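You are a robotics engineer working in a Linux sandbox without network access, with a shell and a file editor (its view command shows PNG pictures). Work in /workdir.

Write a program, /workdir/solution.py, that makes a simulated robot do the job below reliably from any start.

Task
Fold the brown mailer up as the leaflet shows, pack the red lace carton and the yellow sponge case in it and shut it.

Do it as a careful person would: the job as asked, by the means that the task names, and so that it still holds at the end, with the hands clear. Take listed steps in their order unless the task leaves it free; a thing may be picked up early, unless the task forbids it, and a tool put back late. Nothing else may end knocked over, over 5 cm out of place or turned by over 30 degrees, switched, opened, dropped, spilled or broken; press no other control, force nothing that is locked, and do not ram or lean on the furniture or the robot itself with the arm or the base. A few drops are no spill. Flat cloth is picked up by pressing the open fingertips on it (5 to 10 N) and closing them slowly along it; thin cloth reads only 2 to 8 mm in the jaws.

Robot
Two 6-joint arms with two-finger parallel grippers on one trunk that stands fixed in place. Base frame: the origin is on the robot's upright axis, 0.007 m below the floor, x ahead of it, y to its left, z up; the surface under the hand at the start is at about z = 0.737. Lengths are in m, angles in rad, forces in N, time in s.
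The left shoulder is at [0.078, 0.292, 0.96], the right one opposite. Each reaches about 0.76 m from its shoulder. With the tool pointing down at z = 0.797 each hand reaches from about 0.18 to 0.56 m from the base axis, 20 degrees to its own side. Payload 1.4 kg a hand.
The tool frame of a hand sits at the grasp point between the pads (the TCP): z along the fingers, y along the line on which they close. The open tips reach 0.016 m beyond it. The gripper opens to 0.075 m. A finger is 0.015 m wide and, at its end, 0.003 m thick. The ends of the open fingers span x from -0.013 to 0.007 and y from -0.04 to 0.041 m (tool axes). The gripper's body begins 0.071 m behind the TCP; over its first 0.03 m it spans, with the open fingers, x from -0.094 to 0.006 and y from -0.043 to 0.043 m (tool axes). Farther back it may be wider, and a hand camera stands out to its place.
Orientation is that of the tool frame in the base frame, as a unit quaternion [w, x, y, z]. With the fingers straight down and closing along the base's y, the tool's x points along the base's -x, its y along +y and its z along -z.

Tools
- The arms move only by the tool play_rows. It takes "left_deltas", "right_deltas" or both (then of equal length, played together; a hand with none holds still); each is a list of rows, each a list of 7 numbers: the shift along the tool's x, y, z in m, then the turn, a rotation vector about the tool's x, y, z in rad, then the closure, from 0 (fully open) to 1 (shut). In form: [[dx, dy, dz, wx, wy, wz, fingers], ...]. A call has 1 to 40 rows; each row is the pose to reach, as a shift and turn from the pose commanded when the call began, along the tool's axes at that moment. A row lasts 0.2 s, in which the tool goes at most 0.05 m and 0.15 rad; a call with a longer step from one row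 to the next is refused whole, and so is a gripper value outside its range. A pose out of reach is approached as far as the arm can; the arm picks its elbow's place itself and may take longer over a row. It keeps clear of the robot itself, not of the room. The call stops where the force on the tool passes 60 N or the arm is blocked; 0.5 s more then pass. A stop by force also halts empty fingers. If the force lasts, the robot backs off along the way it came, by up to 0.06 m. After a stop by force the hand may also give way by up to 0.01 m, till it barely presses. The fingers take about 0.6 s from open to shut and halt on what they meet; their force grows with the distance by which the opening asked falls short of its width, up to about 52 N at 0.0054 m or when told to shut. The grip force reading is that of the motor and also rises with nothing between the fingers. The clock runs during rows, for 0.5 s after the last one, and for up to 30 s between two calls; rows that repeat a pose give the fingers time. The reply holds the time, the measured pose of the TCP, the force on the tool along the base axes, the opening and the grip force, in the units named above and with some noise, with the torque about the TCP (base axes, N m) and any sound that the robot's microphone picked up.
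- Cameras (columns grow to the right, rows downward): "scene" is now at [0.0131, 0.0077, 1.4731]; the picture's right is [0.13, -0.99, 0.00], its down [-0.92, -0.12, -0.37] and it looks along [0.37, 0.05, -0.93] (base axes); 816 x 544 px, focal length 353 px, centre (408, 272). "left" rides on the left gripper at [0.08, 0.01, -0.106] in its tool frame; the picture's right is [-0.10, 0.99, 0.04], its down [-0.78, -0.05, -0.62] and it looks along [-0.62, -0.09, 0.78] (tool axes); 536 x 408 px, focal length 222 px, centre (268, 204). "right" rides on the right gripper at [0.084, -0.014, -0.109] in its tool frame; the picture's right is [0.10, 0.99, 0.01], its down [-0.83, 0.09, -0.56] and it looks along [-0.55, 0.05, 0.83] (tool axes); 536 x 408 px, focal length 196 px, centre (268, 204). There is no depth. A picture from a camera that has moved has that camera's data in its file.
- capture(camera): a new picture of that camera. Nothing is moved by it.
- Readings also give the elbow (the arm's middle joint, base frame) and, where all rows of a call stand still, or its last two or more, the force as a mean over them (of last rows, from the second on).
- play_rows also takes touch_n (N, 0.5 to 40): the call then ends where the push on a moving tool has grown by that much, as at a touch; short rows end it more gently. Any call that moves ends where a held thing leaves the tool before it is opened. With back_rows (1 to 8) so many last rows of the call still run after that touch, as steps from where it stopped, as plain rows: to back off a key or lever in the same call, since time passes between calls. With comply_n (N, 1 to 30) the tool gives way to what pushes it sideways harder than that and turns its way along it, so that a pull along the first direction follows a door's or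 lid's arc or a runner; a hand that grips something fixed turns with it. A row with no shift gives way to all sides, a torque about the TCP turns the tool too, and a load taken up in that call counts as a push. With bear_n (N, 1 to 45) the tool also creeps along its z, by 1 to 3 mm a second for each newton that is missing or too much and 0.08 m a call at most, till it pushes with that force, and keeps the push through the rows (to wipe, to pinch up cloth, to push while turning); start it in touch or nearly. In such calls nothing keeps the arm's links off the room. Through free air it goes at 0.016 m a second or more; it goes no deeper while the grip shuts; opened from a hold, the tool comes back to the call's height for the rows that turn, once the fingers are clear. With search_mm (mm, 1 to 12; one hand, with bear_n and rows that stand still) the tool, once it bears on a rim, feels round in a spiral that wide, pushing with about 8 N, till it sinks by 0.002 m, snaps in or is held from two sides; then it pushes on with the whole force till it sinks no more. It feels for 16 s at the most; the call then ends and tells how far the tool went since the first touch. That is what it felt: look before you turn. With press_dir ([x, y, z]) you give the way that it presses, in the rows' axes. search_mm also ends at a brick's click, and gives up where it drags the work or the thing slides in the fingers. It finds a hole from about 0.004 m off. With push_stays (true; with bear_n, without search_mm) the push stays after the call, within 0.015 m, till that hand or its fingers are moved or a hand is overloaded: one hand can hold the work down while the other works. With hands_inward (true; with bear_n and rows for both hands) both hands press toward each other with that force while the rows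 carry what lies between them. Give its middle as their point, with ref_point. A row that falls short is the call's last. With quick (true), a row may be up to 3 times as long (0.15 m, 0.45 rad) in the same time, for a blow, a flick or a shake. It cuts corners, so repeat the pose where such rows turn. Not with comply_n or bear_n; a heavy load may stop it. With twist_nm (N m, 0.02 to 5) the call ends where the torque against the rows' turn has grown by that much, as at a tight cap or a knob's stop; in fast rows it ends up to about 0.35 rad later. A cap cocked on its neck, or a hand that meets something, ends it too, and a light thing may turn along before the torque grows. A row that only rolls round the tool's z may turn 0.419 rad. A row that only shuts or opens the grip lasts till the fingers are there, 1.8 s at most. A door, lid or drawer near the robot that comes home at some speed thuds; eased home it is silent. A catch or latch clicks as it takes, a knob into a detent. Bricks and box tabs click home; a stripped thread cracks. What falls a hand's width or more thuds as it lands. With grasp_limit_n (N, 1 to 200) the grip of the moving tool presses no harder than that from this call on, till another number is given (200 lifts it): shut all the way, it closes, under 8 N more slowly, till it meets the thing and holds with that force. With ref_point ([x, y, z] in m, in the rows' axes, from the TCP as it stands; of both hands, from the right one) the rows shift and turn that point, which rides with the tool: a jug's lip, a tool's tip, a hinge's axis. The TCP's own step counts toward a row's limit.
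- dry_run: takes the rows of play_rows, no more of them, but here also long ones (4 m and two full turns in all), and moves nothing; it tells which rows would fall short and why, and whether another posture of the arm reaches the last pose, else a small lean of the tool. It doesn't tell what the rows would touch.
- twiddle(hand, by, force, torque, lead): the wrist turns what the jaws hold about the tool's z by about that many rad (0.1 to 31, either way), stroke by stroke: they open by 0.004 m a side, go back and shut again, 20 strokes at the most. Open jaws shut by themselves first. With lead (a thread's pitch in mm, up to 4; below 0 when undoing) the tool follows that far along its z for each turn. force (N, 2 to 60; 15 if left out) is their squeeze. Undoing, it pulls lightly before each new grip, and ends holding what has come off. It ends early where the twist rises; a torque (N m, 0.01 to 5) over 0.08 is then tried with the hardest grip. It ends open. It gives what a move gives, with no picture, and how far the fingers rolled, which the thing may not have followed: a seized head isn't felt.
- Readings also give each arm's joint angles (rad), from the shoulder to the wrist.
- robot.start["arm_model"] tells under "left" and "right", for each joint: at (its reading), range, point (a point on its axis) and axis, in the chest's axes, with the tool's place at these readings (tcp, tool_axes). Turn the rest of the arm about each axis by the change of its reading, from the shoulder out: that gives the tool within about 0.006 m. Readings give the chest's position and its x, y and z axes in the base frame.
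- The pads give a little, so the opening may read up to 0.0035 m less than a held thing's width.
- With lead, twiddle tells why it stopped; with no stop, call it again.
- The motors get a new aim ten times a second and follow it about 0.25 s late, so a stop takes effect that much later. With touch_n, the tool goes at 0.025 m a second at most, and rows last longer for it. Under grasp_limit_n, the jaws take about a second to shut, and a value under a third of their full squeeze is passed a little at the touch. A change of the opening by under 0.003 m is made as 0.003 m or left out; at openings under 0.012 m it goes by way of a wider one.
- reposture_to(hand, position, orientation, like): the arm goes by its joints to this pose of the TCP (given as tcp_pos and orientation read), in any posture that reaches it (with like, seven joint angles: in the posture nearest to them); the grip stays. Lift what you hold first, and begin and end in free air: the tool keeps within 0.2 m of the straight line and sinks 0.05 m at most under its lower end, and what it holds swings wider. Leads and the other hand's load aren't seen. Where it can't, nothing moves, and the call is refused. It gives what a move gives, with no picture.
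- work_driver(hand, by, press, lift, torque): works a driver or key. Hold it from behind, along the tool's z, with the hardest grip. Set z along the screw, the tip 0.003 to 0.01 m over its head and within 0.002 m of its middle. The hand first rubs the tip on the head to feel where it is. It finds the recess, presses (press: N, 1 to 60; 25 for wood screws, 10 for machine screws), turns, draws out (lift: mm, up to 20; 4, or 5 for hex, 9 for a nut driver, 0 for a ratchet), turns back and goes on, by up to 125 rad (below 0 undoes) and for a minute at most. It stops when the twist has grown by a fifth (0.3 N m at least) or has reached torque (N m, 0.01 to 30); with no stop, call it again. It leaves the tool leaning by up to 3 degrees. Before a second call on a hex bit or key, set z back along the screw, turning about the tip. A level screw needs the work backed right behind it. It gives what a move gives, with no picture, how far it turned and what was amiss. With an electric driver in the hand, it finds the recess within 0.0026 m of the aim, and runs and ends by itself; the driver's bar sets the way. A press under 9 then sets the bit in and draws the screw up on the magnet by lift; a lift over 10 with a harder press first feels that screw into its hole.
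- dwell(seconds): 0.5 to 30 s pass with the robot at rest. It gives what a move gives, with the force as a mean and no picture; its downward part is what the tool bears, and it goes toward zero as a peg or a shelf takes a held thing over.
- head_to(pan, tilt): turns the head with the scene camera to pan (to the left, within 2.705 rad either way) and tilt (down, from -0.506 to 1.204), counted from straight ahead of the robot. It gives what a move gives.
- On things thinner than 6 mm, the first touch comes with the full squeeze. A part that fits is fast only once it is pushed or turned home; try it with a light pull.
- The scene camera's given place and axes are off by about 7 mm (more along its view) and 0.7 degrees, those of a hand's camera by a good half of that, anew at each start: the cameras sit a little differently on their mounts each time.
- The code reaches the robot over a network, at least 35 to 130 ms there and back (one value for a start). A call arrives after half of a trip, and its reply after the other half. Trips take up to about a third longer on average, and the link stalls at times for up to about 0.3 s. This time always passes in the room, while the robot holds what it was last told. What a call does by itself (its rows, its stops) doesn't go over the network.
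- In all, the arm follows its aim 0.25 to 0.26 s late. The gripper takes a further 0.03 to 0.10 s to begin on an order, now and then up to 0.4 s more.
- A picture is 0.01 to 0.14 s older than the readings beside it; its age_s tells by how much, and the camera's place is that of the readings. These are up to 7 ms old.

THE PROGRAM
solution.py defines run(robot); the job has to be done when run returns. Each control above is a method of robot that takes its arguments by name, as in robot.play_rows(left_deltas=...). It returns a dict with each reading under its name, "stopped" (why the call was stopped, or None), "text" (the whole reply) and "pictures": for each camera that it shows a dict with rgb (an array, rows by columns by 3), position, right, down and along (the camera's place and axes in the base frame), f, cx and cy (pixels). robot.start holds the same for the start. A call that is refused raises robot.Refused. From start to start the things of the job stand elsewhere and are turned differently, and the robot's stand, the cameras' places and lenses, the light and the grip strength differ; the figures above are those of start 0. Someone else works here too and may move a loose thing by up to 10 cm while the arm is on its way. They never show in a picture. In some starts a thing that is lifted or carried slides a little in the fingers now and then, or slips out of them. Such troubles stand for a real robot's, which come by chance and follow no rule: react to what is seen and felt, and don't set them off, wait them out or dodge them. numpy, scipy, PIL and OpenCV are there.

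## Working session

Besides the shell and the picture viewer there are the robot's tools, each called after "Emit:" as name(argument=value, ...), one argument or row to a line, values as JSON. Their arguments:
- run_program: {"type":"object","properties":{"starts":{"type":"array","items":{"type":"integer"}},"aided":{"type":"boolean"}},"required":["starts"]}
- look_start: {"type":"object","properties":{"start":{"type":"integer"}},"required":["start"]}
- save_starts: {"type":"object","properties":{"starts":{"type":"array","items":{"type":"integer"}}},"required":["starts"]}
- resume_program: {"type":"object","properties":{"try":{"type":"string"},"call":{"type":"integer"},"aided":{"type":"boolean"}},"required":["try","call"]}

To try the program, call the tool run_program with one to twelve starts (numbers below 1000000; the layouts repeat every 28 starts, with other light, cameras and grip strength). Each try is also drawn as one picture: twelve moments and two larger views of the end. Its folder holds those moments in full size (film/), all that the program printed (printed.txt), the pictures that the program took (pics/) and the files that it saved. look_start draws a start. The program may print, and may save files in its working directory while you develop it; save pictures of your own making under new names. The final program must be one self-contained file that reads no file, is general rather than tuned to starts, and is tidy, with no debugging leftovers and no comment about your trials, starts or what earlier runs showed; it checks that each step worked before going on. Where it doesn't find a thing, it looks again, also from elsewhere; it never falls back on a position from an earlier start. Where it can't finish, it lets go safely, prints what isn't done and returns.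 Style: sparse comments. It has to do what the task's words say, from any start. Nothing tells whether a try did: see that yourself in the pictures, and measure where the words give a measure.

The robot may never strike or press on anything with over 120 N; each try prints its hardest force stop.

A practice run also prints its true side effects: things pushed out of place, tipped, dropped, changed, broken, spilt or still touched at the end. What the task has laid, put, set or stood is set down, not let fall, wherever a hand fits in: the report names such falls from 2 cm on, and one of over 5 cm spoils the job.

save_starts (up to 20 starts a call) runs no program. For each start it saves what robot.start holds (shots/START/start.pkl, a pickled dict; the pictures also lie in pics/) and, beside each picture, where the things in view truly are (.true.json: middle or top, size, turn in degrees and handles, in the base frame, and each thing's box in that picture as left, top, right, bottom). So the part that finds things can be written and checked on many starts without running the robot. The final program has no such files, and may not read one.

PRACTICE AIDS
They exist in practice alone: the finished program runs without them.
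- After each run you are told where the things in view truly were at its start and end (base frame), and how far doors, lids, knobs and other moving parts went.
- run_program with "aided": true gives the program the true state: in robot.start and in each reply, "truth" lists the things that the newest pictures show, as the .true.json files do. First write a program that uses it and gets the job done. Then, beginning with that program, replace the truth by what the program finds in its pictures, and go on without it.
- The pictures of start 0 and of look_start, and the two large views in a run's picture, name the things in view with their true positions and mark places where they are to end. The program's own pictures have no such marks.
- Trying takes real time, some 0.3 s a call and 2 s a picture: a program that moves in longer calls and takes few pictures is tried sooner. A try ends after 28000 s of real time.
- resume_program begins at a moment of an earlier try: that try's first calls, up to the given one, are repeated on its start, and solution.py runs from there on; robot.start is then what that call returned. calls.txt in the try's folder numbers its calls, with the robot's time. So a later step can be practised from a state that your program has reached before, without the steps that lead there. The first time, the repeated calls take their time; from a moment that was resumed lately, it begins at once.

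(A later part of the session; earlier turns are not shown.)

```bash
cd /workdir && wc -l src/*.py && ls dev runs | tail -60 && cat src/c_world.py
```

```text
  168 src/a_geom.py
   97 src/b_model.py
  308 src/c_world.py
  105 src/d_motion.py
  166 src/e_job.py
  255 src/f_fold.py
   71 src/g_pack.py
  134 src/h_close.py
   41 src/i_run.py
  106 src/z_dev.py
 1451 total
052_start13
053_start13
055_start10
055_start24
055_start26
055_start4
055_start5
055_start8
056_start13
056_start26
056_start4
056_start8
057_start13
058_start13
059_start13
059_start4
059_start5
059_start8
060_start23
060_start24
060_start4
060_start5
060_start8
061_start13
061_start24
061_start4
061_start5
061_start8
062_start23
062_start24
062_start4
062_start5
062_start8
063_start8
064_start8
065_start0
065_start22
065_start23
065_start4
065_start5
066_start0
067_start0
068_start0
069_start0
070_start0
071_start23
072_start1
072_start10
072_start2
072_start3
072_start6
072_start7
073_start10
074_start1
075_start1
076_start1
076_start10
076_start2
076_start3
076_start7


# ---------------------------------------------------------------- seeing

def camera_reading(picture):
    R = np.stack([picture[k] for k in ("right", "down", "along")], 1)
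    return pose(1000 * np.array(picture["position"]), Rotation.from_matrix(R).as_matrix())


def sample(image, uv):
    return map_coordinates(image, [uv[..., 1], uv[..., 0]], order=1, mode="nearest")


def filled(shape, polygons):
    mask = np.zeros(shape, np.float32)
    for corners in polygons:
        cv2.fillPoly(mask, [np.round(16 * np.clip(corners, -9999, 9999)).astype(np.int32)], 1, shift=4)
    return mask


class View:
    def __init__(self, camera, picture):
        self.camera, self.reading = camera, camera_reading(picture)
        self.f, self.centre = picture["f"], np.array([picture["cx"], picture["cy"]]) - 0.5
        self.rgb = np.asarray(picture["rgb"])
        self.size = np.array(self.rgb.shape[1::-1])
        self.red = cv2.GaussianBlur(self.rgb[..., 0].astype(np.float32), (0, 0), 0.6)
        logs = np.log(cv2.GaussianBlur(self.rgb.astype(np.float32), (0, 0), 0.8) + 3)
        self.warmth, self.blueness = logs[..., 0] - logs[..., 1], logs[..., 2] - logs[..., 1]

    def project(self, C, points):
        d = (points - C[:3, 3]) @ C[:3, :3]
        return self.centre + self.f * d[..., :2] / np.maximum(d[..., 2:], 1e-3)

    def shows(self, uv, margin=5):
        return ((uv > margin) & (uv < self.size - 1 - margin)).all(-1)


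class Plan:
    """A square grid on the XY plane of a frame, as a camera at C sees it."""

    def __init__(self, view, C, frame, half, cell):
        self.frame, self.half, self.cell = frame, half, cell
        self.eye = apply(inv(frame), C[:3, 3])
        X, Y = np.meshgrid(*[np.arange(-half, half + 1, cell)] * 2)
        self.points = apply(frame, np.stack([X, Y, 0 * X], -1))
        self.uv = np.clip(view.project(C, self.points), -9, 9999).astype(np.float32)

    def lay(self, image):
        return cv2.remap(image.astype(np.float32), self.uv, None, cv2.INTER_LINEAR)

    def cells(self, points):
        rays = apply(inv(self.frame), points) - self.eye
        return (self.eye[:2] - rays[:, :2] * self.eye[2] / rays[:, 2:] + self.half) / self.cell

    def cover(self, polygons):
        return filled(self.uv.shape[:2], map(self.cells, polygons))


class World:
    """One Gaussian belief about the flaws of arms and cameras, the mailer's place and its folds."""

    LENS = {"scene": np.arange(0, 6), "left": np.arange(6, 12), "right": np.arange(12, 18)}
    ARM = {"left": 18 + np.arange(ARM_FLAWS), "right": 18 + ARM_FLAWS + np.arange(ARM_FLAWS)}
    PLACE = 18 + 2 * ARM_FLAWS + np.arange(4)
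    FOLD = PLACE[-1] + 1 + np.arange(len(CREASES))
    PLAY = FOLD[-1] + 1 + np.arange(6)

    def __init__(self, start):
        self.mount = {h: inv(tcp_reading(start, h)) @ camera_reading(start["pictures"][h]) for h in HANDS}
        self.x = np.zeros(self.PLAY[-1] + 1)
        self.P = np.eye(len(self.x))
        self.reset(self.LENS["scene"], 0, [5, 5, 8, 0.008, 0.008, 0.008])
        for h in HANDS:
            self.reset(self.LENS[h], 0, [3, 3, 6, 0.005, 0.005, 0.005])
        self.reset(self.PLACE, [380, 0, 732, -90], [100, 100, 8, 30])
        self.reset(self.FOLD, 0, 0.05)
        self.hues, self.top, self.item_width = {}, None, 0

    def reset(self, index, value, spread):
        self.x[index] = value
        self.P[index, :] = self.P[:, index] = 0
        self.P[index, index] = np.square(spread)

    def expect(self, crease, angle, spread):
        self.reset(self.FOLD[CREASES.index(crease)], angle, spread)

    def loosen(self, shift, turn):
        self.P[self.PLACE, self.PLACE] += np.square([shift, shift, 0, turn])
        self.P[self.FOLD, self.FOLD] += 1

    @property
    def box(self):
        return planar(*self.x[self.PLACE])

    @property
    def folds(self):
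        return dict(zip(CREASES, self.x[self.FOLD]))

    def true_tcp(self, hand, T):
        return nudged(T, error_basis(hand, joints_for(hand, T)) @ self.x[self.ARM[hand]])

    def command_for(self, hand, wanted):
        T = wanted
        for _ in range(3):
            T = nudged(T, between(self.true_tcp(hand, T), wanted))
        return within_reach(hand, T)

    def camera(self, view):
        """The camera's true pose, and its derivative (a twist about the lens) by the belief."""
        name, J = view.camera, np.zeros((6, len(self.x)))
        C = view.reading
        if name in HANDS:
            T = C @ inv(self.mount[name])
            J[:, self.ARM[name]] = error_basis(name, joints_for(name, T))
            J[:, self.PLAY] = np.eye(6)
            C = nudged(T, J @ self.x) @ self.mount[name]
            J[:3] += np.cross(J[3:].T, C[:3, 3] - T[:3, 3]).T
        e = self.x[self.LENS[name]]
        J[:, self.LENS[name]] = np.kron(np.eye(2), C[:3, :3])
        return C @ pose(e[:3], rot(e[3:])), J

    def outline(self, view, C):
        """Visible points of the mailer's silhouette: panel, place, pixel and outward normal."""
        poses = self.box @ panel_poses(self.folds)
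        R, eye = poses[EDGE_PANEL, :3, :3], C[:3, 3]
        points = np.einsum("nij,nj->ni", R, EDGE_POINT) + poses[EDGE_PANEL, :3, 3]
        tangents = np.einsum("nij,nj->ni", R, EDGE_TANGENT)
        across = unit(np.cross(points - eye, tangents))
        across *= np.sign((across * np.cross(R[:, :, 2], tangents)).sum(1))[:, None]
        points += HALF_THICKNESS * np.sign((across * R[:, :, 2]).sum(1))[:, None] * R[:, :, 2]
        uv = view.project(C, points)
        t = unit(view.project(C, points + tangents) - uv)
        normals = np.c_[-t[:, 1], t[:, 0]]
        gain = ((view.project(C, points + across) - uv) * normals).sum(1)
        normals *= np.sign(gain)[:, None]
        keep = view.shows(uv)
        for pixels in (1, 4):
            beside = points + across * pixels / np.maximum(abs(gain), 0.05)[:, None]
            keep[keep] = first_hit(poses, eye, beside[keep])[1] < 0
        return EDGE_PANEL[keep], points[keep], uv[keep], normals[keep]

    def slopes(self, view, C, J_camera, panel, points, normals):
        """How far each edge point moves across its edge in the picture, by the belief."""
        uv = view.project(C, points)
        g = np.stack([((view.project(C, points + 0.1 * e) - uv) * normals).sum(1) * 10 for e in np.eye(3)], 1)
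        J = -np.hstack([g, np.cross(points - C[:3, 3], g)]) @ J_camera
        J[:, self.PLACE] = np.c_[g, np.radians(np.cross(points - self.box[:3, 3], g)[:, 2])]
        for k, T in enumerate((self.box @ panel_poses(self.folds))[1:]):
            _, point, axis, _ = PANELS[CREASES[k]]
            moment = np.cross(points - apply(T, point), g) @ T[:3, :3] @ axis
            J[:, self.FOLD[k]] = np.radians(moment) * CARRIES[panel, k]
        return J

    def find_edges(self, view, uv, normals, reach):
        """Offset of the best step from card to table along each normal, and where there is one."""
        card, table, _ = self.hues[view.camera]
        steps = np.arange(-np.ceil(reach.max()) - 3, np.ceil(reach.max()) + 3.01, 0.5)
        line = uv[:, None] + normals[:, None] * steps[:, None]
        share = (sample(view.warmth, line) - table) / (card - table)
        red = sample(view.red, line)
        offsets = steps[6:-6]
        drop = red[:, 5:-7] - red[:, 7:-5]
        score = drop * (share[:, :-12] > 0.72) * (share[:, 12:] < 0.33) * (red[:, 2:-10] > 1.15 * red[:, 10:-2])
        score = score * np.maximum(1 - 0.5 * (offsets / reach[:, None]) ** 2, 0) * (abs(offsets) <= reach[:, None])
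        best = score.argmax(1)
        near = np.maximum(drop, 0) ** 2 * (abs(offsets - offsets[best][:, None]) <= 1.5)
        return near @ offsets / (near.sum(1) + 1e-9), score.max(1) > 2

    def observe(self, view, rounds=9):
        """Fits the belief to a picture; gives the number of edge points that then agree."""
        self.reset(self.PLAY, 0, [0.6, 0.6, 0.5, 0.002, 0.002, 0.002])
        x0, information = self.x.copy(), np.linalg.inv(self.P)
        for k in range(rounds):
            C, J_camera = self.camera(view)
            panel, points, uv, normals = self.outline(view, C)
            if len(uv) < 15:
                self.x = x0
                return 0
            J = self.slopes(view, C, J_camera, panel, points, normals)
            spread = np.sqrt(np.einsum("ni,ni->n", J @ self.P, J))
            reach = np.clip(3 * spread, 0, 40) * 0.65 ** max(k - 1, 0) + 2.5
            offset, found = self.find_edges(view, uv, normals, reach)
            scale = np.maximum(reach / 3.5, 0.8)
            weight = found / (1 + (offset / scale) ** 2) / 1.2 ** 2
            H = information + J.T @ (J * weight[:, None])
            self.x = self.x + np.linalg.solve(H, J.T @ (weight * offset) - information @ (self.x - x0))
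        self.P = np.linalg.inv(H)
        agree = found & (abs(offset) < 1.5)
        dev_seen(self, view, uv, agree)  # DEV
        return int(agree.sum())

    def surfaces(self, view):
        """Which pixels show card and which the table's top."""
        if view.camera not in self.hues:
            level = view.warmth - np.percentile(view.warmth[view.red > 25], 6)
            return (level > 0.23) & (level < 0.75), level < 0.12
        card, table, blueness = self.hues[view.camera]
        share = (view.warmth - table) / (card - table)
        card = (share > 0.72) & (share < 1.7) & (abs(view.blueness - blueness + 0.07) < 0.24)
        return card & self.over_table(view), share < 0.3

    def over_table(self, view):
        """Which pixels look toward the table's top."""
        if self.top is None:
            return True
        C, (plan, top) = self.camera(view)[0], self.top
        u, v = np.meshgrid(*map(np.arange, view.size))
        rays = np.c_[(np.c_[u.ravel(), v.ravel()] - view.centre) / view.f, np.ones(u.size)]
        points = apply(C, rays)
        return ((sample(top, plan.cells(points)) > 0) & (points[:, 2] < C[2, 3])).reshape(u.shape)

    def see_table(self, view):
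        """Plans of the table's top: what shows of it, what the mailer covers, and all of it."""
        plan = self.plan(view, 560)
        cover = cv2.dilate(np.uint8(plan.cover(self.polygons())), np.ones((7, 7)))
        bare = cv2.morphologyEx(np.uint8(plan.lay(self.surfaces(view)[1]) > 0.3), cv2.MORPH_OPEN, np.ones((5, 5)))
        parts = cv2.connectedComponents(bare | np.uint8(cover & (plan.points[..., 0] > self.box[0, 3])))[1]
        hull = cv2.convexHull(cv2.findNonZero(bare * (parts == parts[len(parts) // 2, len(parts) // 2 + 5])))
        self.top = plan, cv2.fillPoly(0 * bare, [hull], 1)
        return bare, cover, *self.top

    def plan(self, view, half, cell=4, height=0):
        x, y, z, _ = self.x[self.PLACE]
        return Plan(view, self.camera(view)[0], pose((x, y, z + height)), half, cell)

    def polygons(self, change=0, folds=()):
        poses = planar(*self.x[self.PLACE] + change) @ panel_poses(dict(self.folds, **dict(folds)))
        return [apply(T, PANELS[name][3]) for name, T in zip(NAMES, poses)]

    def search(self, view, reach, turn, folds=()):
        """The change of place with which the mailer best covers the card in view, and how well."""
        wide, near = self.plan(view, 440 + reach), self.plan(view, 440)
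        card, table = (wide.lay(mask) for mask in self.surfaces(view))
        best = (-np.inf, None)
        for angle in range(-turn, turn + 1, 3):
            cover = near.cover(self.polygons([0, 0, 0, angle], folds))
            rim = cv2.dilate(cover, np.ones((15, 15))) - cover
            scores = cv2.matchTemplate(card - table, cover, cv2.TM_CCORR) - cv2.matchTemplate(card, rim, cv2.TM_CCORR)
            _, score, _, corner = cv2.minMaxLoc(scores / cover.sum())
            if score > best[0]:
                best = score, np.array([*(wide.cell * np.array(corner) - reach), 0, angle])
        return best

    def likeliest(self, view, guesses):
        """Which set of folds best covers the card in view; earlier ones win where it is close."""
        C, (card, table) = self.camera(view)[0], self.surfaces(view)
        scores = []
        for folds in guesses:
            cover = filled(card.shape, [view.project(C, corners) for corners in self.polygons(0, folds)]) > 0
            scores.append(int(card[cover].sum()) - int(table[cover].sum()) - 3 * len(scores) - 15 * bool(scores))
        return guesses[np.argmax(scores)]

    def learn_hues(self, view, change):
        plan = self.plan(view, 600)
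        cover = plan.cover(self.polygons(change))
        card, table = (plan.lay(mask) > 0.9 for mask in self.surfaces(view))
        card, table = card & (cover > 0), table & (cv2.dilate(cover, np.ones((15, 15))) > cover)
        warmth, blueness = plan.lay(view.warmth), plan.lay(view.blueness)
        self.hues[view.camera] = np.median(warmth[card]), np.median(warmth[table]), np.median(blueness[card])

    def free_place(self, view, wanted):
        """The place nearest to the wanted one to which the mailer can slide on free table."""
        place, poses = self.x[self.PLACE], panel_poses(self.folds)
        bare, cover, plan, top = self.see_table(view)
        free = np.uint8((bare >= top) | (cover > 0)
                        | (cv2.erode(top, np.ones((9, 9))) == 0) & (plan.points[..., 0] < place[0]))
        room, support = (plan.cell * cv2.distanceTransform(m, cv2.DIST_L2, 3).clip(0, 99) for m in (free, top))
        room = np.where(plan.points[..., 0] > place[0] + 200, np.minimum(room, support), room)
        edge = (np.einsum("nij,nj->ni", poses[EDGE_PANEL, :3, :3], EDGE_POINT) + poses[EDGE_PANEL, :3, 3])[::3]
        edge[:, 2] = 0
        feet = np.array([(-90, -66, 0), (90, -66, 0)])

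        def cost(goal):
            swept = np.vstack([apply(planar(*place + share * (goal - place)), edge) for share in (0.25, 0.5, 0.75, 1)])
            clearance = sample(room, plan.cells(swept)).min()
            ledge = sample(support, plan.cells(apply(planar(*goal), feet))).min()
            return (np.sum(((goal - wanted) / [20, 45, np.inf, 6]) ** 2)
                    + (max(25 - clearance, 0) / 3) ** 2 + (max(32 - ledge, 0) / 4) ** 2)

        self.dev = plan, room, support  # DEV
        return min((np.array([x, y, place[2], wanted[3] + turn]) for x in wanted[0] + np.arange(-64, 41, 8)
                    for y in wanted[1] + np.arange(-105, 106, 15) for turn in (-10, -5, 0, 5, 10)), key=cost)

    def find_item(self, view, item, frame, reach):
        """The item's frame, if it lies flat on the given frame's plane within reach of its origin."""
        card, table, blueness = self.hues[view.camera]
        if item == "case":
            mask = view.blueness < blueness - 0.45
        else:
            share = (view.warmth - table) / (card - table)
            bright = (view.red > 1.45 * np.median(np.append(view.red[share < 0.2], 60))) & (share > 0.3)
            mask = (share > 1.8) & (view.red > 30) | (bright | (view.red > 240)) & (view.blueness > blueness + 0.1)
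        plan = Plan(view, self.camera(view)[0], frame @ pose((0, 0, 12)), reach + 70, 2)
        blobs = np.uint8((plan.lay(mask) > 0.5) & (plan.points[..., 0] > 150))
        blobs = cv2.morphologyEx(blobs, cv2.MORPH_CLOSE, np.ones((5, 5)))
        blobs = cv2.morphologyEx(blobs, cv2.MORPH_OPEN, np.ones((5, 5)))
        self.dev = blobs  # DEV
        best = (1, None)
        for blob in cv2.findContours(blobs, cv2.RETR_EXTERNAL, cv2.CHAIN_APPROX_SIMPLE)[0]:
            centre, size, turn = cv2.minAreaRect(blob)
            misfit = np.linalg.norm((np.sort(size) * plan.cell - ITEMS[item][:2] - 3) / [35, 28])
            if misfit < best[0] and cv2.contourArea(blob) > 0.65 * np.prod(size):
                self.item_width = min(size) * plan.cell
                best = misfit, frame @ planar(*(plan.cell * np.array(centre) - plan.half), 0,
                                              turn + 90 * (size[0] > size[1]))
        self.dev_misfit = best[0]  # DEV
        return best[1]
```

```bash
cd /workdir && cat src/d_motion.py src/e_job.py
```

```text
# ---------------------------------------------------------------- moving

UPRIGHT = np.array([[0, -1, 0], [-1, 0, 0], [0, 0, -1.0]])
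AHEAD = planar(0, 0, 0, -90)


def aim(spin=0, to_x=0, to_y=0):
    """Fingers down and camera at the front, spun about Z, then pointed toward X and Y (degrees)."""
    return rot(np.radians([to_y, -to_x, 0])) @ rot([0, 0, np.radians(spin)]) @ UPRIGHT


def sided(hand, T):
    return T if hand == "right" else np.diag([-1, 1, 1, 1]) @ T @ np.diag([1, -1, 1, 1])


def lean(degrees):
    """Leans a hand outward, about Y."""
    return rot([0, np.radians(degrees), 0])


def polar(radius, angle, behind=0):
    """A point in the XZ plane, that far behind a panel that stands at the angle."""
    return np.array([radius * cosd(angle) + behind * sind(angle), 0, radius * sind(angle) - behind * cosd(angle)])


def touching(point, normal, R):
    """Where the shut fingertips have to be to touch a face at a point."""
    x, y, _ = R.T
    return point + 3.5 * x + (7.5 * abs(x @ normal) + 3 * abs(y @ normal)) * normal


def tcp_reading(reply, hand):
    w, x, y, z = reply[hand + "_orientation"]
    return pose(1000 * np.array(reply[hand + "_tcp_pos"]), Rotation.from_quat([x, y, z, w]).as_matrix())


class Arms:
    """Moves the true fingertips along waypoints: (position, orientation, opening)."""

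    def __init__(self, robot, world):
        self.robot, self.world, self.reply = robot, world, robot.start
        self.command = {h: tcp_reading(robot.start, h) for h in HANDS}
        self.opening = {h: min(1000 * robot.start[h + "_width"], MAX_OPENING) for h in HANDS}
        self.heard, self.slipped = "", False

    def target(self, hand):
        return self.world.true_tcp(hand, self.command[hand]) @ TIP

    def tip(self, hand):
        return self.world.true_tcp(hand, tcp_reading(self.reply, hand)) @ TIP

    def width(self, hand):
        return 1000 * self.reply[hand + "_width"]

    def force(self, hand):
        return np.array(self.reply.get(hand + "_mean force", self.reply[hand + "_contact_force"]))

    def move(self, frame, paths, speed=150, settle=0, **options):
        """Both hands pass their n-th waypoints together; speed is in mm/s."""
        tracks = {h: [(self.target(h), self.opening[h])] for h in paths}
        for i in range(max(map(len, paths.values()))):
            legs, count = {}, 1
            for h, path in paths.items():
                p, R, opening = path[min(i, len(path) - 1)]
                T, was = tracks[h][-1]
                twist = between(T, frame @ pose(p, R))
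                legs[h] = T, twist, was, opening
                count = max(count, np.linalg.norm(twist[:3]) / (0.2 * speed),
                            np.linalg.norm(twist[3:]) / 0.13, abs(opening - was) / 25)
            count = int(np.ceil(count - 0.02))
            for h, (T, twist, was, opening) in legs.items():
                tracks[h] += [(nudged(T, twist * k / count), was + (opening - was) * k / count)
                              for k in range(1, count + 1)]
        rows = {h: [(self.world.command_for(h, T @ inv(TIP)), opening)
                    for T, opening in track[1:] + track[-1:] * settle] for h, track in tracks.items()}
        while any(rows.values()):
            rows = self.play(rows, options)

    def play(self, rows, options):
        """Plays as many rows as fit in a call and gives back those that are left."""
        deltas = {}
        for h, track in rows.items():
            steps = [(inv(self.command[h]) @ T, opening) for T, opening in track[:40]]
            deltas[h + "_deltas"] = [np.r_[D[:3, 3] / 1000, rotvec(D[:3, :3]),
                                           np.clip(1 - opening / MAX_OPENING, 0, 1)].tolist()
                                     for D, opening in steps]
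        self.reply = self.robot.play_rows(**deltas, **options)
        for h, track in rows.items():
            self.command[h], self.opening[h] = track[:40][-1]
        dev_played(self, rows)  # DEV
        self.heard += "".join(re.findall(r"heard:.*", self.reply["text"]))
        stop = self.reply["stopped"]
        if not stop and "out of reach" not in self.reply["text"]:
            return {h: track[40:] for h, track in rows.items()}
        count = max(map(len, rows.values()))
        rows = {h: rows.get(h) or [(self.command[h], self.opening[h])] * count for h in HANDS}
        self.command = {h: tcp_reading(self.reply, h) for h in HANDS}
        if "left the tool" not in str(stop):
            raise Failed("a move fell short: " + str(stop or "out of reach"))
        self.slipped = True
        done = min(int(re.search(r"row (\d+)", stop)[1]), count) - 1
        return {h: [(nudged(self.command[h], between(self.command[h], track[done][0]) / 2), track[done][1])]
                + track[done:] for h, track in rows.items()}


# ---------------------------------------------------------------- the job

REST = (215, -10, 110), aim(0, 0, 15), 0
HIGH = (190, 20, 205), aim(90, -50), 0
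SIDE_VIEW = (160, -80, 170), aim(90, -25), MAX_OPENING
FRONT_RIM = (68, -67, 49), aim(90, -48)
PACKING_SLANT = 30
TILT = panel_pose("right outer", {"right outer": -7})


def ear_distance(hand, box):
    return np.linalg.norm(apply(box, (170 * SIDE[hand], 90, 0))[:2] - (60, -300 * SIDE[hand]))


def ear_slant(hand, box):
    """How far a hand has to point ahead to work on its back ear."""
    return np.interp(ear_distance(hand, box), (200, 380, 430, 520), (-20, 11, 14, 30))


def best_grasp(hand, place, box):
    """The slant and fingertip pose with which an arm best reaches an item, clear of the stand and the mailer."""
    def merit(option):
        slant, T = option
        margin = min(joint_margin(joints_for(hand, pose((0, 0, z)) @ T @ inv(TIP))) for z in (0, 85))
        bulk = apply(T, [(84, 0, -125), (-70, 0, -100)])
        room = bulk[:, 0].min() - 205
        if abs((inv(box) @ T)[0, 3]) > 110:
            room = min(room, abs(apply(inv(box), bulk)[:, 0]).min() - 175)
        spin = (SIDE[hand] * np.degrees(np.arctan2(T[0, 1], -T[1, 1])) + 300) % 360 - 120
        return min(margin, room / 150 + 0.15, 0.15) - abs(spin - 45) / 5000 - abs(slant - PACKING_SLANT) / 600

    return max(((slant, place @ planar(0, 0, 8, turn) @ pose(R=aim(0, 0, slant)))
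                for turn in (0, 180) for slant in (PACKING_SLANT, 45, 10, -10, -30)), key=merit)


class Job:
    def __init__(self, robot):
        self.robot = robot
        self.world = World(robot.start)
        self.arms = Arms(robot, self.world)
        self.lead = self.holder = None
        self.failures = 0

    @property
    def near(self):
        """The hand on whose side the mailer lies."""
        return "left" if apply(self.world.box, (0, 100, 0))[1] > 0 else "right"

    def view(self, camera):
        reply = self.robot.capture(camera=camera)
        dev_truth(reply)  # DEV
        DEV['log'].append(['pic', DEV['call'], camera, reply, self.world.x.copy(), self.world.P.copy()])  # DEV
        return View(camera, reply["pictures"][camera])

    def look(self, camera):
        count = self.world.observe(self.view(camera))
        DEV['log'][-1] += [self.world.x.copy(), self.world.P.copy()]  # DEV
        return count

    def go(self, hands, path, speed=150, settle=0, **options):
        self.go_both({h: path for h in ([hands] if hands in HANDS else hands)}, speed, settle, **options)

    def go_both(self, paths, speed=150, settle=0, **options):
        """Waypoints are written for the right hand and may end in a force to push with."""
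        box, tracks = self.world.box, {}
        for hand, path in paths.items():
            for p, R, opening, *push in path:
                T = box @ sided(hand, pose(p, R))
                if push:
                    force = box[:3, :3] @ (push[0] * np.array([SIDE[hand], 1, 1]))
                    T = nudged(T, give(hand, T, force, *push[1:]))
                tracks.setdefault(hand, []).append((T[:3, 3], T[:3, :3], opening))
        self.arms.move(np.eye(4), tracks, speed, settle, **options)

    def tip(self, hand):
        return sided(hand, inv(self.world.box) @ self.arms.tip(hand))

    def target(self, hand):
        return sided(hand, inv(self.world.box) @ self.arms.target(hand))

    def lag(self, hand):
        return self.target(hand)[:3, 3] - self.tip(hand)[:3, 3]

    def park(self, *hands):
        self.arms.move(AHEAD, {h: [((SIDE[h] * 400, 300, 930), aim(), 0)] for h in hands}, 220)

    def insist(self, goals, tries=1, speed=40):
        """Moves on to waypoints, making up for the lag that the readings show."""
        for _ in range(tries):
            self.go_both({h: [(p + np.clip(self.lag(h), -30, 30), R, opening)]
                          for h, (p, R, opening) in goals.items()}, speed)
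            if all(np.linalg.norm(self.tip(h)[:3, 3] - goals[h][0]) < 2 for h in goals):
                return True
        return False

    def straight(self, hand, p, R):
        """The waypoint that stays where it would be if the mailer lay straight."""
        turn = rot([0, 0, SIDE[hand] * np.radians(-90 - self.world.x[self.world.PLACE][3])])
        return turn @ p, turn @ R

    def leave(self, *hands):
        def way_out(hand):
            T = self.tip(hand)
            (x, y, z), R, opening = T[:3, 3], T[:3, :3], self.arms.opening[hand]
            aside = [((REST[0][0], y, z), R, opening)] if z > 115 and x < 190 else []
            return [((x, y, max(z, 100)), R, opening), *aside, (*self.straight(hand, *REST[:2]), 0)]

        self.go_both({h: way_out(h) for h in hands})

    def survey(self, expected=(), others=(), camera="scene"):
        """Finds the mailer again; folds that were worked on are as expected or like one of the others."""
        world, view = self.world, self.view(camera)
        guesses = [dict(expected, **folds) for folds in [{}, *others]]
        world.loosen(5, 2)
        if camera == "scene":
            fit, change = max((world.search(view, 120, 30, folds) for folds in (expected, world.likeliest(view, guesses))),
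                              key=lambda found: found[0])
            if fit > 0.2 and (abs(change) > [8, 8, 1, 4]).any():
                print('  MOVED', fit, change)  # DEV
                world.x[world.PLACE] += change
        for name, angle in world.likeliest(view, guesses).items():
            world.expect(name, angle, 6)
        count = world.observe(view)
        DEV['log'][-1] += [self.world.x.copy(), self.world.P.copy()]  # DEV
        if count < 25:
            raise Failed("the mailer is not seen where it should be")
        return world.folds

    def measure(self, crease, expected, camera="scene", top=110):
        angles = sorted(range(0, top + 1, 10), key=lambda a: abs(a - expected))
        return self.survey({crease: expected}, [{crease: a} for a in angles], camera)[crease]

    def find_blank(self):
        world = self.world
        self.park(*HANDS)
        for pan, tilt in ((None, None), (0, 1.1), (0.5, 1.1), (-0.5, 1.1)):
            if tilt:
                self.robot.head_to(pan=pan, tilt=tilt)
            view = self.view("scene")
            fit, change = world.search(view, 240, 72)
            if fit > 0.55:
                world.learn_hues(view, change)
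                world.reset(world.PLACE, world.x[world.PLACE] + change, [30, 30, 8, 5])
                if world.observe(view) > 120:
                    world.see_table(view)
                    return
        raise Failed("the flat mailer is not in view")

    def calibrate(self):
        """Pictures of the blank from several postures tell where the hands truly are."""
        world = self.world
        frame = planar(*world.x[world.PLACE][:3], -90)
        stations = [(130, -30, 170, 0, 0, 10), (150, 0, 70, 0, 0, 0), (130, 0, 70, -75, -25, 0),
                    (130, 130, 80, 0, 0, 35), (150, 20, 90, 45, -35, 0)]
        for dx, dy, dz, spin, to_x, to_y in stations:
            self.arms.move(frame, {h: [((s * dx, dy, dz), aim(s * spin, s * to_x, to_y), 0)]
                                   for h, s in SIDE.items()}, 200, settle=2)
            for h in HANDS:
                view = self.view(h)
                if h not in world.hues:
                    world.learn_hues(view, world.search(view, 60, 9)[1])
                world.observe(view)
        self.leave(*HANDS)
        self.lead = min(HANDS, key=lambda h: ear_distance(h, world.box))
```

```bash
cd /workdir && cat src/f_fold.py src/i_run.py
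```

```text
    def press(self, hand, xy, R, height=100, force=(0, 0, -25)):
        self.go(hand, [((*xy, height), R, 0), ((*xy, 12), R, 0)])
        self.go(hand, [((*xy, -4), R, 0), ((*xy, 0), R, 0, force)], 40)

    def pry(self, hand, push):
        """Lifts a flat back ear by the friction of one pad on its edge, until its crease takes a set."""
        R = lean(5) @ aim(0, 0, ear_slant(hand, self.world.box))
        to_centre = MAX_OPENING / 2 * R[:, 1]

        def pad(radius, angle, z, force=(0, 0, 0)):
            return polar(radius, angle) + (105, 92, z) + to_centre, R, MAX_OPENING, force

        self.go(hand, [pad(70, 0, 90), pad(70, 0, 12)])
        self.go(hand, [pad(70, 0, -3), pad(70, 0, -3, (0, 0, -10))], 40)
        table = (self.tip(hand)[:3, 3] - to_centre)[2]
        self.go(hand, [pad(70, 0, table, (0, 0, -4)), pad(60, 0, table, (-push, 0, -6))], 50)
        self.go(hand, [pad(60, 0, table, (-push, 0, 2))], 6)
        self.go(hand, [pad(60, a, table, polar(-push, a)) for a in np.linspace(5, 52, 9)], 20, 8)
        self.go(hand, [pad(62, 40, table), pad(80, 35, 0), pad(80, 35, 30)], 60)

    def fold_back_ear(self, hand):
        ear, slant = hand + " back ear", ear_slant(hand, self.world.box)
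        angle = self.measure(ear, self.world.folds[ear])
        p, R = self.straight(OTHER[hand], (30, 30, 0), aim(0, -20, 10))
        self.press(OTHER[hand], p[:2], R)
        for push in (9, 12, 15):
            if angle < 12:
                self.pry(hand, push)
                self.go(hand, [((205, 60, 60), aim(20 + min(slant, 0), 0, slant + 15), MAX_OPENING)])
                angle = self.measure(ear, 20, hand, 60)
        if angle < 12:
            raise Failed(f"the {ear} does not come off the table")
        self.crease(hand, planar(105, 88, 0, 0), aim(min(slant, 0), 0, slant), (30, 25), 0, 25)
        self.leave(*HANDS)
        if self.measure(ear, 87) < 70:
            raise Failed(f"the {ear} does not stand")

    def pinch_back_ear(self, hand, wall, to_y):
        """Gives the hand's waypoint as a function of the back wall's angle and the mailer's tipping."""
        grip = inv(panel_pose("back", {"back": wall}))[:3, :3] @ aim(0, 0, to_y)

        def holding(angle, tipping=np.eye(4), opening=0, above=0):
            T = tipping @ panel_pose("back", {"back": angle}) @ pose((105, 102, 36), grip) @ pose((0, 0, -above))
            return T[:3, 3], T[:3, :3], opening

        p, R, _ = holding(wall, above=45)
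        self.go(hand, [(p + (0, -15, 25), aim(0, 0, to_y + 8), 40), (p, R, 40), holding(wall, opening=40)], 120)
        self.go(hand, [holding(wall)], settle=2)
        self.check_grip(hand, "back ear")
        return holding

    def check_grip(self, hand, part):
        if self.arms.width(hand) < 0.9:
            raise Failed(f"the {hand} hand missed the {part}")

    def square_up(self):
        """Carries the mailer by a standing ear to where both hands work best."""
        world = self.world
        self.park(*HANDS)
        self.survey()
        goal = world.free_place(self.view("scene"), np.array([385, 0, 0, -90]))
        print('goal', goal)  # DEV
        self.leave(*HANDS)
        for _ in range(3):
            start, wall = world.x[world.PLACE].copy(), world.folds["back"]
            way = (goal - start) * (1, 1, 0, 1)
            if (abs(way) < [8, 20, 1, 3]).all():
                return
            slant = max(ear_slant(self.lead, planar(*place)) for place in (start, goal))
            holding = self.pinch_back_ear(self.lead, wall, slant + 5 - wall / 5)
            shifts = [inv(world.box) @ planar(*start + share * way + (0, 0, 2, 0)) for share in np.linspace(0, 1, 6)]
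            self.go(self.lead, [holding(wall, shift) for shift in shifts], 50, 2)
            world.x[world.PLACE] += way
            self.go(self.lead, [holding(wall), holding(wall, opening=40), holding(wall, opening=40, above=55)], 70)
            self.leave(self.lead)
            self.survey()

    def start_walls(self):
        """Tips the floor up from the held front wall, then lowers it from the back wall."""
        def tipped(angle):
            return panel_pose("front", {"front": -angle})

        def slant_and_top(wall):
            to_y = np.interp(self.world.box[0, 3] - 0.7 * wall * (self.world.box[0, 3] > 370),
                             (315, 340, 385, 420), (-12, 0, 3, 12))
            return to_y, min(wall + 53 - max(to_y, 0), 88)

        hand, wall = self.near, self.measure("back", self.world.folds["back"], top=60)
        R = aim(90, -25)
        self.press(OTHER[hand], (70, -82), R)
        to_y, top = slant_and_top(wall)
        holding = self.pinch_back_ear(hand, wall, to_y)
        self.go(hand, [holding(wall, tipped(a)) for a in np.linspace(9, 54, 6)], 70, 25)
        self.go(OTHER[hand], [((70, -82, 35), R, 0)])
        self.go(hand, [holding(top + (wall - top) * a / 54, tipped(a)) for a in np.linspace(45, 0, 6)], 70)
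        self.press(OTHER[hand], (80, -40), R, 35)
        self.world.expect("front", 26, 6)
        for left in range(5, -1, -1):
            rest = 0.57 * (top - 14)
            self.go(hand, [holding((top + rest) / 2), holding(rest), holding(rest, opening=40),
                           holding(rest, opening=40, above=55)], 70)
            wall = self.measure("back", rest, top=60)
            if wall > 45 or top > 84 or not left:
                break
            to_y, top = slant_and_top(wall)
            holding = self.raise_back(hand, wall, top, to_y)
        self.leave(*HANDS)
        if wall < 28:
            raise Failed("the back wall took no set")

    def crease(self, hand, hinge, grip, tilts, push, dwell):
        """Gets under a pried panel and bends it over."""
        def finger(point, angle, push=0):
            R = hinge[:3, :3] @ lean(np.interp(angle, (20, 70), tilts)) @ grip
            return apply(hinge, point), R, 0, hinge[:3, :3] @ polar(0, angle, -push * min(angle / 60, 1))

        angles = np.linspace(75, 148, 6)
        self.go(hand, [finger((78, 0, 60), 0), finger((75, 0, 5), 0)], 100)
        self.go(hand, [finger(polar(63, a) - (3, 0, 15), a, push * (a > 20)) for a in (18.5, 30, 45, 60, 75)], 40)
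        self.go(hand, [finger(polar(48, a, 2), a, push) for a in angles], 40, dwell)
        self.go(hand, [finger(polar(48, a, 2), a) for a in angles[-2::-1]] + [finger((40, 0, 90), 50)], 100)

    def fold_front(self):
        self.square_up()
        hand = OTHER[self.near]
        self.go(hand, [((120, -110, 90), aim(90, -20, 0), 0), ((80, -130, 70), aim(90, -20, 0), 0)])
        self.press(OTHER[hand], (20, 28), aim(15, -10, 13), force=(0, -7, -33))
        self.crease(hand, planar(60, -66.5, 0, -90), aim(180, 0, -20), (5, 30), 5.5, 75)
        self.leave(hand)
        self.leave(OTHER[hand])
        if self.measure("front", 87, top=90) < 65:
            raise Failed("the front wall does not stand")

    def turn_front_ears(self):
        def holding(angle, opening=0, above=0):
            T = panel_pose("right front ear", {"front": 87, "right front ear": angle})
            T = T @ pose((140, -103 - above, 1.5), rot([np.pi / 2, 0, 0]) @ aim(-90, -8))
            return T[:3, 3], T[:3, :3], opening

        start = {h: max(self.world.folds[h + " front ear"], 10) for h in HANDS}
        self.go_both({h: [holding(a, 60, 70), holding(a, 60)] for h, a in start.items()}, 120)
        self.go_both({h: [holding(a)] for h, a in start.items()}, settle=2)
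        for hand in HANDS:
            self.check_grip(hand, "front ear")
        for hand in HANDS:
            self.go(hand, [holding(a) for a in np.linspace(start[hand], 149, 11)[1:]], 60, 20)
            self.go(hand, [holding(a) for a in (125, 100, 76)], 100)
        self.go(HANDS, [holding(80, 40), holding(85, 40, 70)], 100)
        self.leave(*HANDS)
        ears = [h + " front ear" for h in HANDS]
        folds = self.survey(dict.fromkeys(ears, 85), [{ear: a} for a in (50, 25, 0) for ear in ears])
        if min(folds[ear] for ear in ears) < 55:
            raise Failed("the front ears did not stay turned in")

    def raise_back(self, hand, wall, top, to_y):
        holding = self.pinch_back_ear(hand, wall, to_y)
        self.go(hand, [holding(a) for a in np.linspace(wall, top, 6)[1:]], 70, 15)
        return holding

    def roll_side(self, hand, holding):
        """The other hand holds the mailer; it tilts it to let a finger under a flap that lies flat."""
        def fingers(point, tilt, opening=0, to_y=30):
            R = lean(tilt) @ aim(0, 0, to_y)
            return point + (0, 8, 0) - opening / 2 * R[:, 1], R, opening

        def rising(angle, out=0):
            return fingers(polar(130, angle) + (101 + out, 0, np.interp(angle, (15, 55), (-17, -11))),
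                           35, 0, np.interp(angle, (15, 50), (10, 30)))

        def over(angle, outer=90, gap=2):
            tilt = np.interp(angle, (180, 210, 240, 270), (30, 25, 15, 0))
            point = polar(63, outer) + polar(6.8, (outer + angle) / 2) + polar(45, angle, gap) + (108.3, 0, 1.5)
            return fingers(point, tilt, MAX_OPENING if angle < 170 or outer < 90 else (110 - point[0]) / cosd(tilt))

        holder, folds = OTHER[hand], self.world.folds
        outer, bend = min(folds[hand + " outer"], 89), folds[hand + " top"] + folds[hand + " inner"]
        if outer + bend < 30:
            p, R, _ = rising(15, 28)
            self.go(holder, [holding(TILT)], 50)
            self.go(hand, [(p + (0, 0, 70), R, 0), (p, R, 0), rising(15)], 120)
            path, bend = [rising(a) for a in (25, 40, 55, 70)], 0
        else:
            p, R, opening = over(outer + bend, outer, 15)
            self.go(hand, [(p + (0, 0, 50), R, opening), (p, R, opening)], 120)
            path = [over(a + bend, a) for a in np.linspace(outer, 89, 4)]
        self.go(holder, [holding(np.eye(4)), (*holding(np.eye(4)), (0, 0, -12))], 50)
        self.go(hand, path, 60)
        self.go(hand, [over(a) for a in (90, 110, 135, 160, 180, 195, 210, 225) if a >= 90 + bend] + [over(240)], 40)
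        if not self.click_tabs(hand):
            raise Failed(f"the {hand} side's tabs did not click")
        for name in ("front ear", "back ear", "outer", "top", "inner"):
            self.world.expect(f"{hand} {name}", 90, 1)
        for name in ("front", "back"):
            self.world.expect(name, 89, 2)

    def see_side(self, hand):
        names = [f"{hand} {name}" for name in ("outer", "top", "inner")]
        guesses = [dict(zip(names, (outer, bend, bend))) for bend in (0, 15, 30, 45, 60, 80) for outer in range(0, 91, 15)]
        self.survey(guesses[0], guesses[1:])

    def squeeze_side(self, hand):
        """Brings the inner wall up to the ears; the roll of the jaws lifts its tabs over the floor."""
        R = aim(0, 0, 30)
        for low in (20, 15, 12, 12):
            self.go(hand, [((97, 10, low), lean(-3) @ R, 26), ((104, 10, low + 3), R, 12)], 10)
            self.go(hand, [((105, 10, low + 3), R, 0)], settle=2)
            if self.arms.width(hand) < 12:
                return self.arms.width(hand) > 5.5
        return False

    def click_tabs(self, hand):
        """The palm bears on the ridge while the jaws lightly keep the tabs over their slots."""
        def bearing(opening, push):
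            return (105, 22, 26), aim(0, 0, 50), opening, (0, 0, -push), PALM

        self.arms.heard = ""
        if not self.squeeze_side(hand):
            return False
        self.go(hand, [((105, 10, 25), aim(0, 0, 30), 13), ((105, 22, 32), aim(0, 0, 50), 13)], 40)
        push = 20
        for newtons in (29, 33, 37, 38, 38, 38):
            for _ in range(4):
                self.go(hand, [bearing(17, 0)], 30, 1)
                self.go(hand, [bearing(0, 0)], 30, 3, grasp_limit_n=12)
                if self.arms.reply[hand + "_gripper_force"] < 20:
                    break
            for opening in (0, 0, 0, 12.5):
                self.go(hand, [bearing(opening, push)], 30, 3)
                push += np.clip(0.6 * (newtons - self.arms.force(hand)[2]), -10, 8)
            if "click" in self.arms.heard:
                break
        self.go(hand, [bearing(16, push + 4)], 30, 3, grasp_limit_n=200)
        self.go(hand, [((105, 22, 32), aim(0, 0, 50), 22), ((105, 8, 25), aim(0, 0, 30), 22)], 40)
        return "click" in self.arms.heard

    def first_side(self):
        holder = self.holder = self.holder or self.near
        self.see_side(OTHER[holder])
        holding = self.raise_back(holder, self.measure("back", self.world.folds["back"], top=60), 88, 3)
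        top = 88 + np.clip(87 - self.measure("back", 85), -8, 8)
        self.go(holder, [holding(top)], 50)
        self.roll_side(OTHER[holder], lambda tilt: holding(top, tilt))
        self.go(holder, [holding(top), holding(top), holding(top, opening=40)], 50)
        self.leave(*HANDS)

    def second_side(self):
        hand, holder = self.holder, OTHER[self.holder]
        self.see_side(hand)
        p, R = (105, 8, 25), aim(0, 0, 30)
        self.go(holder, [((105, -5, 100), R, 36), (p, R, 36), (p, R, 0)], 120, 2)
        self.check_grip(holder, "side wall")
        self.roll_side(hand, lambda tilt: (apply(tilt, p), tilt[:3, :3] @ R, 0))
        self.go(holder, [(p, R, 0), (p, R, 0), (p, R, 24)], 50)
        self.leave(*HANDS)

    def back_off(self):
        """Lets go and takes both hands clear."""
        for _ in range(3):
            try:
                self.go_both({h: [(T[:3, 3], T[:3, :3], self.arms.opening[h])] for h in HANDS for T in [self.tip(h)]})
                for hand in sorted(HANDS, key=self.arms.width, reverse=True):
                    width, T = self.arms.width(hand), self.tip(hand)
                    retreat = np.clip(130 - T[0, 3], 30, 150) if T[0, 2] < -0.5 else 30
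                    self.release(hand, min(width + 20, MAX_OPENING) if width > 0.9 else 0, retreat)
                self.leave(*HANDS)
                return
            except (Failed, self.robot.Refused) as trouble:
                print("RETRY back off", trouble)  # DEV
                continue

    def attempt(self, step, *arguments):
        for self.failures in range(4):
            try:
                step(*arguments)
                return True
            except (Failed, self.robot.Refused) as trouble:
                print("RETRY", trouble)  # DEV
                self.back_off()
        return False

    def steps(self):
        return [("find the mailer", self.find_blank),
                ("calibrate the hands", self.calibrate),
                ("fold one back ear", lambda: self.fold_back_ear(self.lead)),
                ("square the blank up", self.square_up),
                ("fold the other back ear", lambda: self.fold_back_ear(OTHER[self.lead])),
                ("raise the back wall", self.start_walls),
                ("raise the front wall", self.fold_front),
                ("turn the front ears in", self.turn_front_ears),
                ("lock one side wall", self.first_side),
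                ("lock the other side wall", self.second_side),
                *[(f"pack the {item}", self.pack, item) for item in ITEMS],
                *[(f"fold the {h} wing", self.fold_wing, h) for h in HANDS],
                ("fold the tuck", self.fold_tuck),
                ("shut the lid", self.shut_lid)]
```

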